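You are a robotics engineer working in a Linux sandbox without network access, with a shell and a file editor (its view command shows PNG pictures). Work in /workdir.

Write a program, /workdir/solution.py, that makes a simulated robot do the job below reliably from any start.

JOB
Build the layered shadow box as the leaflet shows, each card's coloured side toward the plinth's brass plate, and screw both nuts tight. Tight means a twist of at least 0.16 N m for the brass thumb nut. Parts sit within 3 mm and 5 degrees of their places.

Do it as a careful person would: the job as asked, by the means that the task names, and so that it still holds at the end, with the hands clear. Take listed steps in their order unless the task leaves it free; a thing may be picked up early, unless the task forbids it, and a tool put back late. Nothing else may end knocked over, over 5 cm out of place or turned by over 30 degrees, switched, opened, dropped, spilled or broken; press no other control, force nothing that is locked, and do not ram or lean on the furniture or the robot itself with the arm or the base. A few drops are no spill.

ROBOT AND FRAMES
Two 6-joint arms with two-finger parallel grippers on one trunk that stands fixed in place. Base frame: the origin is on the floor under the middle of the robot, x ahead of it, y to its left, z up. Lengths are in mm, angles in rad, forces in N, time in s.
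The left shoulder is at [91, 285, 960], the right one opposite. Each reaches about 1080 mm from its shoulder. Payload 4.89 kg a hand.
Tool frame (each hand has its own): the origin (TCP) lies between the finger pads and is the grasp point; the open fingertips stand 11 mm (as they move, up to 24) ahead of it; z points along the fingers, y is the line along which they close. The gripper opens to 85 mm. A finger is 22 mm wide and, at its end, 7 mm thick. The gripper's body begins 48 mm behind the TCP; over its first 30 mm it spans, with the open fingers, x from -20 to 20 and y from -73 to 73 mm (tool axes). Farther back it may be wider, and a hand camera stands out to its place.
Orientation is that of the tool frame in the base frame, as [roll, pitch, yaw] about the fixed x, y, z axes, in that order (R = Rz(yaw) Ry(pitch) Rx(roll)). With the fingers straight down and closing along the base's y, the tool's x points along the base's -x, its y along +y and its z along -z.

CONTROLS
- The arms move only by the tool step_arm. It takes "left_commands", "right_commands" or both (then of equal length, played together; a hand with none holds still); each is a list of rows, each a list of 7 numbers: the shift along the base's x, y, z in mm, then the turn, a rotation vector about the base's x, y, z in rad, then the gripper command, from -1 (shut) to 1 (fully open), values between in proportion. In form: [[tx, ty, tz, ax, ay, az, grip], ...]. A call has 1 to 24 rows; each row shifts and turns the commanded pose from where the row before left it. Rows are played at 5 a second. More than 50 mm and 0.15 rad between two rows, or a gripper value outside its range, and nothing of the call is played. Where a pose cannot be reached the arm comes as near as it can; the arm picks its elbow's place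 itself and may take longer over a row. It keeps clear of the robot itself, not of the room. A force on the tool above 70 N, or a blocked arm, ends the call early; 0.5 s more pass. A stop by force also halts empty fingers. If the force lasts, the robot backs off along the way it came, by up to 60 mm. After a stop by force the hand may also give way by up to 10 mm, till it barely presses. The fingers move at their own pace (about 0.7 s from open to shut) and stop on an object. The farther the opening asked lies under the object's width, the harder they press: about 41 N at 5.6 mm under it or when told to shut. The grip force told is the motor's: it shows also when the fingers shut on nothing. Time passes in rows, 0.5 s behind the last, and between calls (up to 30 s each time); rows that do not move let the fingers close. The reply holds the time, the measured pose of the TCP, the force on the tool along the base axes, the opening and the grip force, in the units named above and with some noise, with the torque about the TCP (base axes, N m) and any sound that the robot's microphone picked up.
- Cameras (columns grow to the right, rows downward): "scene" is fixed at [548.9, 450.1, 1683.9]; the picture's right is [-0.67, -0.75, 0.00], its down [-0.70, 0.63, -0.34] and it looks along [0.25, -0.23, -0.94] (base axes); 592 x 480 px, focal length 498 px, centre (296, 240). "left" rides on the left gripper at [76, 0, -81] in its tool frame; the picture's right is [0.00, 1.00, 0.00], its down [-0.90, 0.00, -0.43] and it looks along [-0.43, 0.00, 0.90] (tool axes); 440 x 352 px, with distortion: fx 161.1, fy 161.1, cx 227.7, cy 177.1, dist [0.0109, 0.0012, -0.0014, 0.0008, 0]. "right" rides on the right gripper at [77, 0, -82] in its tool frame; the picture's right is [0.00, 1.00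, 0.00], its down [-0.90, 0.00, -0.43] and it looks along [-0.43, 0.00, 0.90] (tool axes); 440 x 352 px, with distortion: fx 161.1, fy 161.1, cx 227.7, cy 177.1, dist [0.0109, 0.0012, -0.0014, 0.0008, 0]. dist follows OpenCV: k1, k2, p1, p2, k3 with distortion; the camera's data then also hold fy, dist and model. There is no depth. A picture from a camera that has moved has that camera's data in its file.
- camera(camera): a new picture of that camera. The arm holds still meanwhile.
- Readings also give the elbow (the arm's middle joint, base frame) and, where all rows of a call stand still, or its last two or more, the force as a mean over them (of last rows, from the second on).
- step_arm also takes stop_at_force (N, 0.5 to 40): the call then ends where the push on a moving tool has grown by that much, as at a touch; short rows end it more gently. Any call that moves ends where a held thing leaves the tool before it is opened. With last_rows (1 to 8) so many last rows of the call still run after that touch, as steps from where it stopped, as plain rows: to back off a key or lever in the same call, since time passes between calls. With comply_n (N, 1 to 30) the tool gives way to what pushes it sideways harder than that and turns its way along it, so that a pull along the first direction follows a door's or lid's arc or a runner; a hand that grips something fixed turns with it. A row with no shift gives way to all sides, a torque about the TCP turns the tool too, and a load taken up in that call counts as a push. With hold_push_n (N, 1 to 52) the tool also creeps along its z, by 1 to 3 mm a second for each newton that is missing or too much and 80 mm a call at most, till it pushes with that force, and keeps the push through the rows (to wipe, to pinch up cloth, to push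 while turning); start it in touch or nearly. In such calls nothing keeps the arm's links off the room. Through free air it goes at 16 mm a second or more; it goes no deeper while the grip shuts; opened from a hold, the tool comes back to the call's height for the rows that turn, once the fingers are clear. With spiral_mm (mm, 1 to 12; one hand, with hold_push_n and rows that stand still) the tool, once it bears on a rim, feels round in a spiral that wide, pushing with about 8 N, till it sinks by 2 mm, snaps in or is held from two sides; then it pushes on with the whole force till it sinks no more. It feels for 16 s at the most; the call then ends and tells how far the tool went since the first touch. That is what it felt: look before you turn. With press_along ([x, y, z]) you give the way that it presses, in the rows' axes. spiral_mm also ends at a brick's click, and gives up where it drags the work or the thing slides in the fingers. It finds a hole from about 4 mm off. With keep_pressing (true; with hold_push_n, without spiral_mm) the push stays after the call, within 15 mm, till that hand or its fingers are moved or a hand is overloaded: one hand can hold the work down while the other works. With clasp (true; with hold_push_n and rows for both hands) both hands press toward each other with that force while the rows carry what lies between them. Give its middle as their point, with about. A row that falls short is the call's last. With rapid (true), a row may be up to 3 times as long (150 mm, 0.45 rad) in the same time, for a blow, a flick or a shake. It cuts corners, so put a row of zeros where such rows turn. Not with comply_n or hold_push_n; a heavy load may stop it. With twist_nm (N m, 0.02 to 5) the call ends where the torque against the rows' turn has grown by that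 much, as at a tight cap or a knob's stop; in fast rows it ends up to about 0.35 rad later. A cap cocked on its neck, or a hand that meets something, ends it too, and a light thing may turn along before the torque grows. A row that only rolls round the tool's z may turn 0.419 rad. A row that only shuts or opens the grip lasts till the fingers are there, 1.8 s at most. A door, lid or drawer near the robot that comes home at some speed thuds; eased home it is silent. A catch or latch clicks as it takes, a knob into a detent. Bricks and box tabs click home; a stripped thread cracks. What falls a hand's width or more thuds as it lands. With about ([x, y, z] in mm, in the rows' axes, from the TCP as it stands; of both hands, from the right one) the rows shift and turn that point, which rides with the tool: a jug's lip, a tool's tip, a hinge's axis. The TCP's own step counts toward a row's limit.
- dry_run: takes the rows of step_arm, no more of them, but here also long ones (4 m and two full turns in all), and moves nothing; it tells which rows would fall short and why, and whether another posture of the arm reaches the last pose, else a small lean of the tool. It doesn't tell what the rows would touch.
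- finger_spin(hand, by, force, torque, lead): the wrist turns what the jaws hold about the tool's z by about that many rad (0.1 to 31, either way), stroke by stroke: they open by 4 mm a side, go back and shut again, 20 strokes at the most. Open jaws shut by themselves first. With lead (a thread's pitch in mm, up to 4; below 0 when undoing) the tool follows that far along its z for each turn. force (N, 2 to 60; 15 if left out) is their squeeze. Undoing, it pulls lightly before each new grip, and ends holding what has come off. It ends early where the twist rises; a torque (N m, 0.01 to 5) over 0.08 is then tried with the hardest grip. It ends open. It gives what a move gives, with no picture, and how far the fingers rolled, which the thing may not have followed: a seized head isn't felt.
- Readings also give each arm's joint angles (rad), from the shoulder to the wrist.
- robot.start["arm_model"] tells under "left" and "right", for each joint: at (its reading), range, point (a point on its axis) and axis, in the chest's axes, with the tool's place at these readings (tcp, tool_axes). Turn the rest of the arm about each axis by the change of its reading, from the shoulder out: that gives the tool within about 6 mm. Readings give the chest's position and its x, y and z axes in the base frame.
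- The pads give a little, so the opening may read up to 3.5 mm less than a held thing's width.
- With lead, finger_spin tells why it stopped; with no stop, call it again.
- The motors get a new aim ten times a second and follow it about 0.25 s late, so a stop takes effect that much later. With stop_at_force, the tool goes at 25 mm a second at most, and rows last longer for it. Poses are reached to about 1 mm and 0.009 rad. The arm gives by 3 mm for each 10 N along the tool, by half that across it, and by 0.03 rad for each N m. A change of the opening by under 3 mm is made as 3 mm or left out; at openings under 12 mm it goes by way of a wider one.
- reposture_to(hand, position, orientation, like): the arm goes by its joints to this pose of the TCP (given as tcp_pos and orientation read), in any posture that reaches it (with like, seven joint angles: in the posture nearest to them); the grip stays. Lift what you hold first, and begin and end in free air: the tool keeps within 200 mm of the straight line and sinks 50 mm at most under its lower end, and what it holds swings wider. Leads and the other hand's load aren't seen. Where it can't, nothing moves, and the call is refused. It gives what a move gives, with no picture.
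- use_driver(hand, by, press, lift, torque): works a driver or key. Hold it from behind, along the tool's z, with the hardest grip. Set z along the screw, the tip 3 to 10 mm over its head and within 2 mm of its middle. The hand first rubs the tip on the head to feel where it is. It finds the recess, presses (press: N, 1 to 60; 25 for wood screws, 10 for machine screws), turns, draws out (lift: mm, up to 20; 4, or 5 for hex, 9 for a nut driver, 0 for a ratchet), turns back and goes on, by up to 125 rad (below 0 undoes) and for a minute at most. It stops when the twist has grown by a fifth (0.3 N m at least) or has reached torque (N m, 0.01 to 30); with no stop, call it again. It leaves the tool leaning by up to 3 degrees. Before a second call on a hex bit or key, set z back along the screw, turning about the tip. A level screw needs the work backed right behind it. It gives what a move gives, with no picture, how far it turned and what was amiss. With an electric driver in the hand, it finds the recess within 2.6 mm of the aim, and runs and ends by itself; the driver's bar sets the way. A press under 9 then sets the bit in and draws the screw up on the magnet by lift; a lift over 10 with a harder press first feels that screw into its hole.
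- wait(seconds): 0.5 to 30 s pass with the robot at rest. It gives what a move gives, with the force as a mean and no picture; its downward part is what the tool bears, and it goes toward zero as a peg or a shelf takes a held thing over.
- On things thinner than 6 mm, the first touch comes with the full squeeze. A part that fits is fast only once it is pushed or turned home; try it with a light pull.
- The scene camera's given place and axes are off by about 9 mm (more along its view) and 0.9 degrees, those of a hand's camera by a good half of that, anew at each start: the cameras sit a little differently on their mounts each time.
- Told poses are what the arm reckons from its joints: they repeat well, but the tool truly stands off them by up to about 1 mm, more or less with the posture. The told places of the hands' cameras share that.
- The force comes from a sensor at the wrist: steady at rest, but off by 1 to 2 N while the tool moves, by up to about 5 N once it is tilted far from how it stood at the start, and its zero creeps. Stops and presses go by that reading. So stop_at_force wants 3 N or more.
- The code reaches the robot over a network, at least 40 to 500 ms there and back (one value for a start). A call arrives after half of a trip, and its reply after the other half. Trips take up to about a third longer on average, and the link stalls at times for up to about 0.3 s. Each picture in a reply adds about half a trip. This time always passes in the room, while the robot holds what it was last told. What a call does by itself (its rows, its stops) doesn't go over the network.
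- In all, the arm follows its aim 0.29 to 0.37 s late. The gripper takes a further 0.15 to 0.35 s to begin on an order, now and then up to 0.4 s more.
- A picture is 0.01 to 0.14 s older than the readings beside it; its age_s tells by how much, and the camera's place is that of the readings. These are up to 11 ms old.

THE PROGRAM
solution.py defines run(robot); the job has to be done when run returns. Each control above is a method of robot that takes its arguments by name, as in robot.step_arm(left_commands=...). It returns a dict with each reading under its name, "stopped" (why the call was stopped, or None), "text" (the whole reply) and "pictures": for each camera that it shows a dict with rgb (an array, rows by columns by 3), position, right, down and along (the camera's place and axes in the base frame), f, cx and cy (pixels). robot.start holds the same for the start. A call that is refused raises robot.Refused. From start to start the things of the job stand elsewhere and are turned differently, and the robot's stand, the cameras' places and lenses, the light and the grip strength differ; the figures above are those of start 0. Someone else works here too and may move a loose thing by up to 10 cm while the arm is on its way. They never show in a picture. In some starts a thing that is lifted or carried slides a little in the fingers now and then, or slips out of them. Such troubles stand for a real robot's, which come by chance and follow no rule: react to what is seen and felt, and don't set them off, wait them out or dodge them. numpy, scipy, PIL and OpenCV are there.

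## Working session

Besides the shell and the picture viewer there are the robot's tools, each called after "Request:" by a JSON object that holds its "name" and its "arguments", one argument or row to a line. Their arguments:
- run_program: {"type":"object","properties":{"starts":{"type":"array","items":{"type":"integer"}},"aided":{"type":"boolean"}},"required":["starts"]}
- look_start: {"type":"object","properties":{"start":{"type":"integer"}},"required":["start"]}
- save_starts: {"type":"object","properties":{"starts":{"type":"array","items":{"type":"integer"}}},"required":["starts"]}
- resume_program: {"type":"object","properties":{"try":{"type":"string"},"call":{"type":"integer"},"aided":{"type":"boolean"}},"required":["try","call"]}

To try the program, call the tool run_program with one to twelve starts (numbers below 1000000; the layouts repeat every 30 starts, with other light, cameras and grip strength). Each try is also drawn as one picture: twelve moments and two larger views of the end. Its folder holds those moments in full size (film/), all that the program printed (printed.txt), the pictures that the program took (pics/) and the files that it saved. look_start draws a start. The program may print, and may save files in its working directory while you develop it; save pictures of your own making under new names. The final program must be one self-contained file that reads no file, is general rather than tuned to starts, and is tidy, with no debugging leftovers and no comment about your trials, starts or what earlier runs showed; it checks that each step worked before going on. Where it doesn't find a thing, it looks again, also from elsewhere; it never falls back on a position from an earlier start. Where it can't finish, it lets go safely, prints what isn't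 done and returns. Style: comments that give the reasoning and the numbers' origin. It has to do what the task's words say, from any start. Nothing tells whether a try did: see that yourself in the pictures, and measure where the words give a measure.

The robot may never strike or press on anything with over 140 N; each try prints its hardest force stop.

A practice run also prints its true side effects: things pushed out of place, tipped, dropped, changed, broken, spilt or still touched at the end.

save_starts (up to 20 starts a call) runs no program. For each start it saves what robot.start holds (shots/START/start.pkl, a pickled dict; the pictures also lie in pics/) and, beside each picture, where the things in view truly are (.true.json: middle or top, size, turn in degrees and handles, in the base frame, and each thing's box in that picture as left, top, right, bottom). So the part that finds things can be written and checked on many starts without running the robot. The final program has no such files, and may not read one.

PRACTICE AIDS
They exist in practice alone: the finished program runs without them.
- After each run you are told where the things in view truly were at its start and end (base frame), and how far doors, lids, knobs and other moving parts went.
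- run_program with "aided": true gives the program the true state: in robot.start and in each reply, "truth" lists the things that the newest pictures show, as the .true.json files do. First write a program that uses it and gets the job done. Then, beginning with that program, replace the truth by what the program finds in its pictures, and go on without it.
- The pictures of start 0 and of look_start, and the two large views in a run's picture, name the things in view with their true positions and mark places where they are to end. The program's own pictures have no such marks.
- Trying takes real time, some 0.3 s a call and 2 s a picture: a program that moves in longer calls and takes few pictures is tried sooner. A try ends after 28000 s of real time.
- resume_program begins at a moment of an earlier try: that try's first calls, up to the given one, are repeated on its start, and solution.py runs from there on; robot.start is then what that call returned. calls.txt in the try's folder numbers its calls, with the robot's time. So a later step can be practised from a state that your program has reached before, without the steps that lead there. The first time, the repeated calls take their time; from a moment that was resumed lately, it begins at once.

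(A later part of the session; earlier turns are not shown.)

Request:
{"name": "run_program", "arguments": {
  "starts": [61,62,66],
  "aided": true
}}

```text
start 61: the program ran to its end; ended at 136 s after 23 calls; force stops 0; side effects: none; picture: runs/012_start61/film.png
truly, at the start (base frame, mm): weighted plinth middle [855.0, 255.0, 820.0], turned -90.0 degrees; grooved side wall middle [719.0, 73.0, 799.0], turned 180.0 degrees; grooved side wall middle [659.0, 73.0, 799.0], turned 0.0 degrees; yellow sky card middle [790.0, 437.0, 799.0], turned -90.0 degrees; pink mountain card middle [795.0, 73.0, 799.0], turned -90.0 degrees; purple hill card middle [930.0, 437.0, 799.0], turned -90.0 degrees; blue sail card middle [930.0, 73.0, 799.0], turned -90.0 degrees; green tree card middle [860.0, 437.0, 799.0], turned -90.0 degrees; black grass card middle [720.0, 437.0, 799.0], turned -90.0 degrees; clear pane middle [862.0, 73.0, 799.0], turned -90.0 degrees; crested roof middle [694.0, 255.0, 768.0], turned -90.0 degrees; brass thumb nut middle [828.0, 525.0, 752.0], turned 175.0 degrees; brass thumb nut middle [825.0, 381.0, 756.0], turned 149.0 degrees; cream project board middle [790.0, 255.0, 754.0], turned -90.0 degrees
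truly, at the end (base frame, mm): weighted plinth middle [855.0, 255.0, 820.0], turned -90.0 degrees; grooved side wall middle [719.0, 73.0, 799.0], turned 180.0 degrees; grooved side wall middle [659.0, 73.0, 799.0], turned 0.0 degrees; yellow sky card middle [790.0, 437.0, 799.0], turned -90.0 degrees; pink mountain card middle [795.0, 73.0, 799.0], turned -90.0 degrees; purple hill card middle [930.0, 437.0, 799.0], turned -90.0 degrees; blue sail card middle [930.0, 73.0, 799.0], turned -90.0 degrees; green tree card middle [860.0, 437.0, 799.0], turned -90.0 degrees; black grass card middle [720.0, 437.0, 799.0], turned -90.0 degrees; clear pane middle [862.0, 73.0, 799.0], turned -90.0 degrees; crested roof middle [694.0, 255.0, 768.0], turned -90.0 degrees; brass thumb nut middle [825.0, 381.0, 756.0], turned 149.0 degrees; cream project board middle [790.0, 255.0, 754.0], turned -90.0 degrees; shadow box leaflet middle [1079.0, 255.0, 873.0], turned -90.0 degrees
stopped the wall is nowhere to be seen

start 62: the program ran to its end; ended at 137 s after 23 calls; force stops 0; side effects: none; picture: runs/012_start62/film.png
truly, at the start (base frame, mm): weighted plinth middle [855.0, 255.0, 820.0], turned -90.0 degrees; grooved side wall middle [719.0, 73.0, 799.0], turned 180.0 degrees; grooved side wall middle [659.0, 73.0, 799.0], turned 0.0 degrees; yellow sky card middle [790.0, 437.0, 799.0], turned -90.0 degrees; pink mountain card middle [795.0, 73.0, 799.0], turned -90.0 degrees; purple hill card middle [930.0, 437.0, 799.0], turned -90.0 degrees; blue sail card middle [930.0, 73.0, 799.0], turned -90.0 degrees; green tree card middle [860.0, 437.0, 799.0], turned -90.0 degrees; black grass card middle [720.0, 437.0, 799.0], turned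 -90.0 degrees; clear pane middle [862.0, 73.0, 799.0], turned -90.0 degrees; crested roof middle [694.0, 255.0, 768.0], turned -90.0 degrees; brass thumb nut middle [960.0, 498.0, 756.0], turned -178.0 degrees; brass thumb nut middle [643.0, 509.0, 756.0], turned 99.0 degrees; cream project board middle [790.0, 255.0, 754.0], turned -90.0 degrees
truly, at the end (base frame, mm): weighted plinth middle [855.0, 255.0, 820.0], turned -90.0 degrees; grooved side wall middle [719.0, 73.0, 799.0], turned 180.0 degrees; grooved side wall middle [659.0, 73.0, 799.0], turned 0.0 degrees; yellow sky card middle [790.0, 437.0, 799.0], turned -90.0 degrees; pink mountain card middle [795.0, 73.0, 799.0], turned -90.0 degrees; purple hill card middle [930.0, 437.0, 799.0], turned -90.0 degrees; blue sail card middle [930.0, 73.0, 799.0], turned -90.0 degrees; green tree card middle [860.0, 437.0, 799.0], turned -90.0 degrees; black grass card middle [720.0, 437.0, 799.0], turned -90.0 degrees; clear pane middle [862.0, 73.0, 799.0], turned -90.0 degrees; crested roof middle [694.0, 255.0, 768.0], turned -90.0 degrees; brass thumb nut middle [960.0, 498.0, 756.0], turned -178.0 degrees; brass thumb nut middle [643.0, 509.0, 756.0], turned 99.0 degrees; cream project board middle [790.0, 255.0, 754.0], turned -90.0 degrees; shadow box leaflet middle [1079.0, 255.0, 873.0], turned -90.0 degrees
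stopped the wall is nowhere to be seen

start 66: the program ran to its end; ended at 141 s after 24 calls; force stops 0; side effects: none; picture: runs/012_start66/film.png
truly, at the start (base frame, mm): weighted plinth middle [855.0, 255.0, 820.0], turned -90.0 degrees; grooved side wall middle [719.0, 73.0, 799.0], turned 180.0 degrees; grooved side wall middle [659.0, 73.0, 799.0], turned 0.0 degrees; yellow sky card middle [790.0, 437.0, 799.0], turned -90.0 degrees; pink mountain card middle [795.0, 73.0, 799.0], turned -90.0 degrees; purple hill card middle [930.0, 437.0, 799.0], turned -90.0 degrees; blue sail card middle [930.0, 73.0, 799.0], turned -90.0 degrees; green tree card middle [860.0, 437.0, 799.0], turned -90.0 degrees; black grass card middle [720.0, 437.0, 799.0], turned -90.0 degrees; clear pane middle [862.0, 73.0, 799.0], turned -90.0 degrees; crested roof middle [694.0, 255.0, 768.0], turned -90.0 degrees; brass thumb nut middle [1017.0, 530.0, 747.0], turned 109.0 degrees; brass thumb nut middle [902.0, 475.0, 756.0], turned -3.0 degrees
truly, at the end (base frame, mm): weighted plinth middle [855.0, 255.0, 820.0], turned -90.0 degrees; grooved side wall middle [719.0, 73.0, 799.0], turned 180.0 degrees; grooved side wall middle [659.0, 73.0, 799.0], turned 0.0 degrees; yellow sky card middle [790.0, 437.0, 799.0], turned -90.0 degrees; pink mountain card middle [795.0, 73.0, 799.0], turned -90.0 degrees; purple hill card middle [930.0, 437.0, 799.0], turned -90.0 degrees; blue sail card middle [930.0, 73.0, 799.0], turned -90.0 degrees; green tree card middle [860.0, 437.0, 799.0], turned -90.0 degrees; black grass card middle [720.0, 437.0, 799.0], turned -90.0 degrees; clear pane middle [862.0, 73.0, 799.0], turned -90.0 degrees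; crested roof middle [694.0, 255.0, 768.0], turned -90.0 degrees; brass thumb nut middle [1017.0, 530.0, 747.0], turned 109.0 degrees; brass thumb nut middle [902.0, 475.0, 756.0], turned -3.0 degrees; shadow box leaflet middle [1079.0, 255.0, 873.0], turned -90.0 degrees; cream project board middle [790.0, 255.0, 754.0], turned -90.0 degrees
stopped the wall is nowhere to be seen
```

```bash
cd /workdir; ls; ls src dev runs; wc -l src/*.py dev/*.py
```

```text
dev
pics
runs
shots
solution.py
src
start0
dev:
ex1.py
ex2.py
ex3.py
ex4.py
ex5.py
ex6.py
exlib.py
geo.py
lab.py
meas.py
mock.py
mont.py
only_survey.py
par.sh
r1.py
spy.py
stub_sight.py

runs:
003_start1
004_start0
005_start0
006_start0
007_start0
008_start0
009_start18
010_start0
010_start3
011_start31
011_start37
011_start38
011_start39
011_start43
011_start47
011_start48
011_start49
011_start51
011_start54
011_start57
011_start58
012_start61
012_start62
012_start66

src:
a_base.py
b_sight.py
b_vision.py
c_job.py
   432 src/a_base.py
   345 src/b_sight.py
   328 src/b_vision.py
   562 src/c_job.py
    11 dev/ex1.py
    33 dev/ex2.py
    38 dev/ex3.py
    37 dev/ex4.py
    23 dev/ex5.py
    16 dev/ex6.py
    38 dev/exlib.py
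    14 dev/geo.py
    65 dev/lab.py
    66 dev/meas.py
    45 dev/mock.py
    15 dev/mont.py
     6 dev/only_survey.py
    10 dev/r1.py
    60 dev/spy.py
   122 dev/stub_sight.py
  2266 total
```

```bash
cd /workdir; cat src/a_base.py
```

```text
"""Build the layered shadow box and screw its two thumb nuts tight.

The left arm does the work, because the right one cannot reach the plinth. The right hand
serves as a second camera that sees a carried card from the front.

Lengths are in mm and angles in degrees. A pose is a 4x4 matrix in the base frame.
"""
import collections
import contextlib
import itertools

import cv2
import numpy as np
from scipy.optimize import linear_sum_assignment
from scipy.sparse.csgraph import dijkstra
from scipy.spatial.transform import Rotation


class Trouble(Exception):
    """A step did not go as planned and may be tried again."""


class Slipped(Trouble):
    """The carried part has left the fingers."""


class NoWay(Trouble):
    """The arm cannot get there without touching something."""


class GiveUp(Exception):
    """The job cannot be finished."""


# ------------------------------------------------------------------------------- geometry

X, Y, Z = np.eye(3)
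DOWN = np.diag([-1.0, 1.0, -1.0, 1.0])     # fingers straight down, camera toward the robot
norm = np.linalg.norm
inv = np.linalg.inv


def shift(x, y=None, z=None):
    """Pure translation, from three numbers or one vector; arrays give arrays of poses."""
    way = np.asarray(x, float) if y is None else np.stack(np.broadcast_arrays(x, y, z), -1)
    poses = np.tile(np.eye(4), (*way.shape[:-1], 1, 1))
    poses[..., :3, 3] = way
    return poses


def turn(axis, angle=1.0):
    """Pure rotation by the rotation vector axis * angle; arrays give arrays of poses."""
    spin = np.asarray(angle, float)[..., None] * axis
    poses = shift(0 * spin)
    poses[..., :3, :3] = Rotation.from_rotvec(spin, degrees=True).as_matrix()
    return poses


def unit(v):
    return v / np.maximum(norm(v, axis=-1, keepdims=True), 1e-9)


def carry(pose, points):
    """Points given in the pose's frame, in the base frame."""
    return np.asarray(points, float) @ pose[:3, :3].T + pose[:3, 3]


def frame(origin, z, x_hint):
    """The pose with this z axis whose x axis is nearest to x_hint."""
    pose = shift(origin)
    pose[:3, 2] = unit(np.asarray(z, float))
    pose[:3, 1] = unit(np.cross(pose[:3, 2], x_hint))
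    pose[:3, 0] = np.cross(pose[:3, 1], pose[:3, 2])
    return pose


def between(a, b):
    """Translation and rotation vector, in base axes, that lead from pose a to pose b."""
    spin = Rotation.from_matrix(b[:3, :3] @ a[:3, :3].T).as_rotvec(degrees=True)
    return b[:3, 3] - a[:3, 3], spin


def sweep(a, b, step=12.0):
    """Poses along the straight way from a to b; a degree moves the wrist by about 3 mm."""
    way, spin = between(a, b)
    share = np.linspace(0, 1, int((norm(way) + 3 * norm(spin)) / step) + 2)[:, None]
    poses = np.tile(a, (len(share), 1, 1))
    poses[:, :3, 3] += share * way
    poses[:, :3, :3] = Rotation.from_rotvec(share * spin, degrees=True).as_matrix() @ a[:3, :3]
    return poses


def tilt_of(pose):
    return np.degrees(np.arccos(np.clip(pose[2, 2], -1, 1)))


def yaw_of(pose):
    return np.degrees(np.arctan2(pose[1, 0], pose[0, 0]))


class Boxes:
    """Oriented boxes: frames (..., k, 4, 4) at their middles and half sizes (k, 3)."""

    def __init__(self, frames, half):
        self.frames, self.half = frames, half

    @staticmethod
    def of(*extents):
        """From (x0, x1, y0, y1, z0, z1) tuples."""
        ends = np.array(extents, float).reshape(-1, 3, 2)
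        return Boxes(shift(ends.mean(2)), np.ptp(ends, axis=2) / 2)

    @staticmethod
    def join(sets):
        sets = sets or [Boxes.of()]
        return Boxes(np.concatenate([s.frames for s in sets], axis=-3),
                     np.concatenate([s.half for s in sets]))

    def at(self, poses):
        return Boxes(poses[..., None, :, :] @ self.frames, self.half)

    def gap(self, others, cap=30.0):
        """Clearance to the fixed boxes `others`, for each of this set's poses, at most cap."""
        frames = self.frames.reshape(-1, len(self.half), 4, 4)
        local = np.einsum("mij,nkj->nkmi", inv(others.frames)[:, :3], frames[..., 3])
        rough = norm(np.maximum(abs(local) - others.half, 0), axis=-1)
        n, k, m = np.nonzero(rough - norm(self.half, axis=1)[:, None] < cap)
        # Separating-axis test on the pairs that are near: 3 + 3 face normals, 9 edge pairs.
        rel = inv(others.frames)[m] @ frames[n, k]
        r, t, a, b = rel[:, :3, :3], rel[:, :3, 3], others.half[m], self.half[k]
        q = abs(r)
        i, j = [1, 2, 0], [2, 0, 1]
        edges = (abs(t[:, j, None] * r[:, i] - t[:, i, None] * r[:, j])
                 - a[:, i, None] * q[:, j] - a[:, j, None] * q[:, i]
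                 - b[:, None, i] * q[:, :, j] - b[:, None, j] * q[:, :, i])
        edges = np.where(q < 0.999, edges / np.sqrt(np.maximum(1 - q * q, 1e-6)), -np.inf)
        apart = np.hstack([abs(t) - a - np.einsum("pij,pj->pi", q, b),
                           abs(np.einsum("pij,pi->pj", r, t)) - b - np.einsum("pij,pi->pj", q, a),
                           edges.reshape(-1, 9)]).max(1)
        least = np.full(len(frames), cap)
        np.minimum.at(least, n, apart)
        return least

    def distance(self, points):
        """From each point to the nearest box; below zero inside it."""
        least = np.full(len(points), np.inf)
        for back, half in zip(inv(self.frames), self.half):
            least = np.minimum(least, (abs(carry(back, points)) - half).max(1))
        return least

    def hit(self, eye, rays):
        """At which multiple of each ray from the eye it first enters a box."""
        first = np.full(len(rays), np.inf)
        for back, half in zip(inv(self.frames), self.half):
            start, ray = carry(back, eye), rays @ back[:3, :3].T + 1e-9
            near, far = (-half - start) / ray, (half - start) / ray
            enter, leave = np.minimum(near, far).max(1), np.maximum(near, far).min(1)
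            first = np.where((0 < enter) & (enter < np.minimum(leave, first)), enter, first)
        return first


# ------------------------------------------------------------------------------- the parts
# Sizes were measured in calibrated pictures. Each part's origin is the middle of its foot.

PLINTH_TOP = 20.0           # the brass plate is on the plinth's -y face
ROD_X, ROD_TOP = 70.0, 141.0
WALL_X, WALL_HEIGHT = 67.0, 101.0       # a wall's middle; its grooves face its own +x
CARD_HEIGHT = 100.0         # a card's coloured side is its -y face
GROOVE_PITCH = 14.0
ROOF_THICKNESS, CREST_TOP = 8.0, 38.0
NUT_HEIGHT, NUT_HEAD = 15.0, 10.0       # NUT_HEAD: height of the knurled head's middle
BOARD_THICKNESS = 9.0
ROOM_WALL = 350.0           # from the middle of the board's place on the table

# The leaflet's order, from the back of the box to the front.
LAYERS = ("yellow card", "pink card", "purple card", "blue card", "green card", "black card",
          "clear pane")

SOLIDS = {
    "plinth": Boxes.of((-88, 88, -62, 62, 0, PLINTH_TOP),
                       (-73, -67, -3, 3, PLINTH_TOP, ROD_TOP), (67, 73, -3, 3, PLINTH_TOP, ROD_TOP)),
    "wall": Boxes.of((-10, 10, -56, 56, 0, WALL_HEIGHT)),
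    "card": Boxes.of((-62, 62, -1.5, 1.5, 0, CARD_HEIGHT)),
    "roof": Boxes.of(*((-88, 88, y0, y1, 0, ROOF_THICKNESS) for y0, y1 in ((-9, 9), (-62, -48), (48, 62))),
                     (-88, -50, -62, 62, 0, ROOF_THICKNESS), (50, 88, -62, 62, 0, ROOF_THICKNESS),
                     (-26, 26, -6, 6, ROOF_THICKNESS, CREST_TOP)),
    "nut": Boxes.of((-12, 12, -12, 12, 0, NUT_HEIGHT)),
    "holder": Boxes.of((-44, 44, -10, 10, 0, 14)),
    "pin": Boxes.of((-3, 3, -3, 3, 0, 21)),
    # The board's origin is the middle of its top, with x pointing away from the robot.
    "board": Boxes.of((-180, 180, -255, 255, -BOARD_THICKNESS, 0)),
    # The table's origin lies under the board's; the room's wall runs along its left edge.
    "table": Boxes.of((-200, 400, -280, 340, -40, 0), (-900, 600, ROOM_WALL, 450, -700, 1200)),
    # The leaflet's origin is the middle of its lower edge; x runs up its leaning face.
    "leaflet": Boxes.of((0, 305, -210, 210, -10, 0)),
}
GRIP_WIDTH = {"wall": 20.0, "card": 3.0, "roof": 12.0, "nut": 24.0}


class Thing:
    def __init__(self, name, kind, pose):
        self.name, self.kind, self.pose = name, kind, pose

    @property
    def boxes(self):
        return SOLIDS[self.kind].at(self.pose)

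    @property
    def place(self):
        return self.pose[:3, 3]

    @property
    def middle(self):
        """The middle of its main box, in its own frame."""
        return SOLIDS[self.kind].frames[0, :3, 3]


# ------------------------------------------------------------------------------- the arms


def fingertip(opening):
    """How far the fingertips stand ahead of the TCP: they swing on links 57 mm long."""
    return 24.2 - 57 + np.sqrt(57 ** 2 - (opening / 2 - 5) ** 2)


def gripper_boxes(opening):
    """Pads, fingers, knuckles, palm, camera and flange in the tool's frame."""
    tip, inner = fingertip(opening), opening / 2
    knuckle = 63 + opening / 8.5
    sides = [(-x, x, s * inner, s * (inner + y), tip - back, tip - front)
             for x, y, back, front in ((11, 7.5, 38, 0), (14, 32, 62, 30)) for s in (-1, 1)]
    waist = (inner + 32 + knuckle) / 2
    return Boxes.of(*sides, (-20, 20, -waist, waist, -55, tip - 62),
                    (-20, 20, -knuckle, knuckle, -84, -55),
                    (-38, 38, -44, 44, -150, -78), (38, 108, -24, 24, -120, -70),
                    (-42, 42, -42, 42, -285, -150))


class Posture:
    """Closed-form inverse kinematics of one arm for an array of tool poses.

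    The lengths are read off robot.start["arm_model"]: the base axis stands at (60, +-420),
    the shoulder at z 960, the links are 425 and 392 long, the wrist's centre lies 242 behind
    the TCP and 134 inward of the arm's plane, and the wrist's two offsets are 100 and 127.
    """

    def __init__(self, side, poses):
        self.shoulder = np.array([60.0, 420.0 * side, 960.0])
        z = poses[:, :3, 2]
        self.centre = poses[:, :3, 3] - 242 * z
        out = self.centre - self.shoulder
        heading = (np.arctan2(out[:, 1], out[:, 0])
                   + side * np.arcsin(134 / np.maximum(norm(out[:, :2], axis=1), 135)))
        self.normal = np.stack([-np.sin(heading), np.cos(heading), 0 * heading], 1)
        self.link = unit(np.cross(z, self.normal))
        self.wrist = self.centre - 100 * self.link + 127 * side * self.normal
        self.stretch = norm(self.wrist - self.shoulder, axis=1)
        self.roll = np.degrees(np.arccos(np.clip(-(poses[:, :3, 0] * self.link).sum(1), -1, 1)))
        self.skew = np.degrees(np.arcsin(np.clip(abs((z * self.normal).sum(1)), 0, 1)))
        self.side = side

    def spare(self, room_wall):
        """The least reserve, in mm or degrees, to any of the arm's limits."""
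        return np.min([814 - self.stretch,              # 817 is a straight elbow
                       self.stretch - 200,
                       168 - self.roll,                 # the last joint turns +-175
                       65 - self.skew,                  # at 90 the wrist is singular
                       room_wall - 88 - self.wrist[:, 1]], axis=0)  # its housing is 75 thick

    def boxes(self):
        """The wrist's housings and the forearm."""
        along = unit(self.wrist - self.shoulder)
        bend = np.arccos(np.clip((self.stretch ** 2 + 392 ** 2 - 425 ** 2)
                                 / (2 * 392 * self.stretch), -1, 1))[:, None]
        forearm = np.cos(bend) * along - np.sin(bend) * np.cross(along, self.normal)
        frames = np.tile(np.eye(4), (len(along), 3, 1, 1))
        for k, (middle, x) in enumerate(((self.centre - 50 * self.link, self.link),
                                         (self.wrist - 64 * self.side * self.normal, self.link),
                                         (self.wrist - 196 * forearm, forearm))):
            frames[:, k, :3] = np.stack([x, self.normal, np.cross(x, self.normal), middle], 2)
        return Boxes(frames, np.array([[90.0, 45, 45], [45, 110, 45], [230, 45, 45]]))


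class Arm:
    """One arm: its readings, what it carries, and moves that keep clear of the known things."""

    def __init__(self, world, hand):
        self.world, self.hand = world, hand
        self.side = 1 if hand == "left" else -1
        self.asked = 85.0           # the opening asked for
        self.load = None            # the carried Thing
        self.hold = None            # its pose in the tool's frame

    # -- state

    def reading(self, name):
        return self.world.readings[f"{self.hand}_{name}"]

    @property
    def pose(self):
        pose = shift(self.reading("tcp_pos"))
        pose[:3, :3] = Rotation.from_euler("xyz", self.reading("orientation")).as_matrix()
        return pose

    @property
    def opening(self):
        return self.reading("opening")

    def boxes(self, poses=None, opening=None):
        poses = self.pose[None] if poses is None else poses
        opening = self.opening if opening is None else opening
        return Boxes.join([gripper_boxes(opening).at(poses), Posture(self.side, poses).boxes()])

    def spare(self, poses):
        return Posture(self.side, poses).spare(self.world.room_wall)

    # -- planning

    def route(self, goal, margin=10.0):
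        """Poses to pass on the way to the goal, or None: the shortest way through a small
        graph of poses above both ends, whose edges are checked only when a way uses them."""
        start = self.pose
        fixed = self.world.obstacles(self, self.load)

        def free(poses):
            moving = [self.boxes(poses, max(self.opening, self.asked))]
            if self.load:
                moving.append(SOLIDS[self.load.kind].at(poses @ self.hold))
            return np.stack([Boxes.join(moving).gap(fixed), self.spare(poses)], 1)

        nodes = [start, goal]
        for end in (start, goal):
            home = unit((Posture(self.side, end[None]).shoulder - end[:3, 3]) * (1, 1, 0))
            nodes += [shift(up * Z + back * home) @ end
                      for up in (0, 25, 60, 100, 150) for back in (0, 20, 50, 120) if up + back]
            nodes += [shift(-back * end[:3, 2]) @ end for back in (30, 80)]
        for x, y, z in itertools.product((560, 700), (150, 320), (1020, 1100)):
            place = shift(x, y if self.side > 0 else y - 400, z)
            nodes += [place @ turn(Z, yaw) @ DOWN for yaw in (-120, -50, 50, 120)]
        nodes = np.array(nodes)
        room = free(nodes)
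        # An end that is already close to something must not rule out every way.
        need = np.minimum((margin, 0.0), room[:2].min(0) - (1.0, 2.0))
        nodes = nodes[(room >= need).all(1)]
        cosine = (np.einsum("aij,bij->ab", nodes[:, :3, :3], nodes[:, :3, :3]) - 1) / 2
        cost = (40 + norm(nodes[:, None, :3, 3] - nodes[None, :, :3, 3], axis=2)
                + 4 * np.degrees(np.arccos(np.clip(cosine, -1, 1))))
        checked = set()
        while True:
            length, before = dijkstra(cost, indices=0, return_predecessors=True)
            if np.isinf(length[1]):
                return None
            way = [1]
            while way[0]:
                way.insert(0, before[way[0]])
            for a, b in zip(way, way[1:]):
                if (a, b) not in checked:
                    if (free(sweep(nodes[a], nodes[b])) < need).any():
                        cost[a, b] = cost[b, a] = np.inf
                        break
                    checked.add((a, b))
            else:
                return list(nodes[way[1:]])

    # -- moving

    def rows(self, way=np.zeros(3), spin=np.zeros(3), step=36.0, swing=7.5):
        """Equal rows for a straight move, each of at most step mm and swing degrees."""
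        count = int(np.ceil(max(norm(way) / step, norm(spin) / swing, 1e-6)))
        row = [*(np.asarray(way) / count), *np.radians(spin / count), self.asked / 42.5 - 1]
        return [[float(v) for v in row]] * count

    def take(self, reply):
        """Note a reply's readings, and whether the load is still between the fingers."""
        self.world.readings = reply
        if self.load:
            if self.opening < GRIP_WIDTH[self.load.kind] / 3 or "left the tool" in str(reply["stopped"]):
                name, self.load = self.load.name, None
                raise Slipped(f"the {name} slipped out of the fingers")
            self.load.pose = self.pose @ self.hold
        return reply["stopped"]

    def play(self, rows, **options):
        """Play rows; returns why they were stopped, if they were."""
        for first in range(0, len(rows), 24):
            commands = {f"{self.hand}_commands": rows[first:first + 24]}
            stopped = self.take(self.world.robot.step_arm(**commands, **options))
            if stopped:
                return stopped
        return None

    def follow(self, poses, step=36.0):
        """Go through the poses, pausing at each so that the lagging arm cuts no corner."""
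        rows = []
        for a, b in zip([self.pose] + poses, poses):
            rows += self.rows(*between(a, b), step) + self.rows()
        stopped = self.play(rows)
        if stopped:
            raise Trouble(f"the {self.hand} arm was {stopped}")

    def travel(self, goal, opening=None):
        if opening is not None:
            self.asked = opening
        way = self.route(goal) or self.route(goal, margin=4.0)
        if way is None:
            raise NoWay(f"no free way for the {self.hand} arm")
        self.follow(way)

    def settle(self, goal, point=np.zeros(3)):
        """Go straight to the goal and take out what is left of the error at this tool point."""
        self.follow([goal], step=15.0)
        for _ in range(3):
            error = carry(goal, point) - carry(self.pose, point)
            spin = between(self.pose, goal)[1]
            if norm(spin) > 0.45:
                self.follow([goal])
            elif norm(error) > 0.35:
                self.follow([shift(error) @ self.pose])
            else:
                break

    def feel(self, way, force, speed=25.0):
        """Move straight until the push grows by force; returns whether it touched."""
        return bool(self.play(self.rows(way, step=speed / 5) + self.rows(), stop_at_force=force))

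    def grip(self, opening):
        self.asked = opening
        self.play(self.rows())

    def release(self, opening):
        self.load = None
        self.grip(opening)
```

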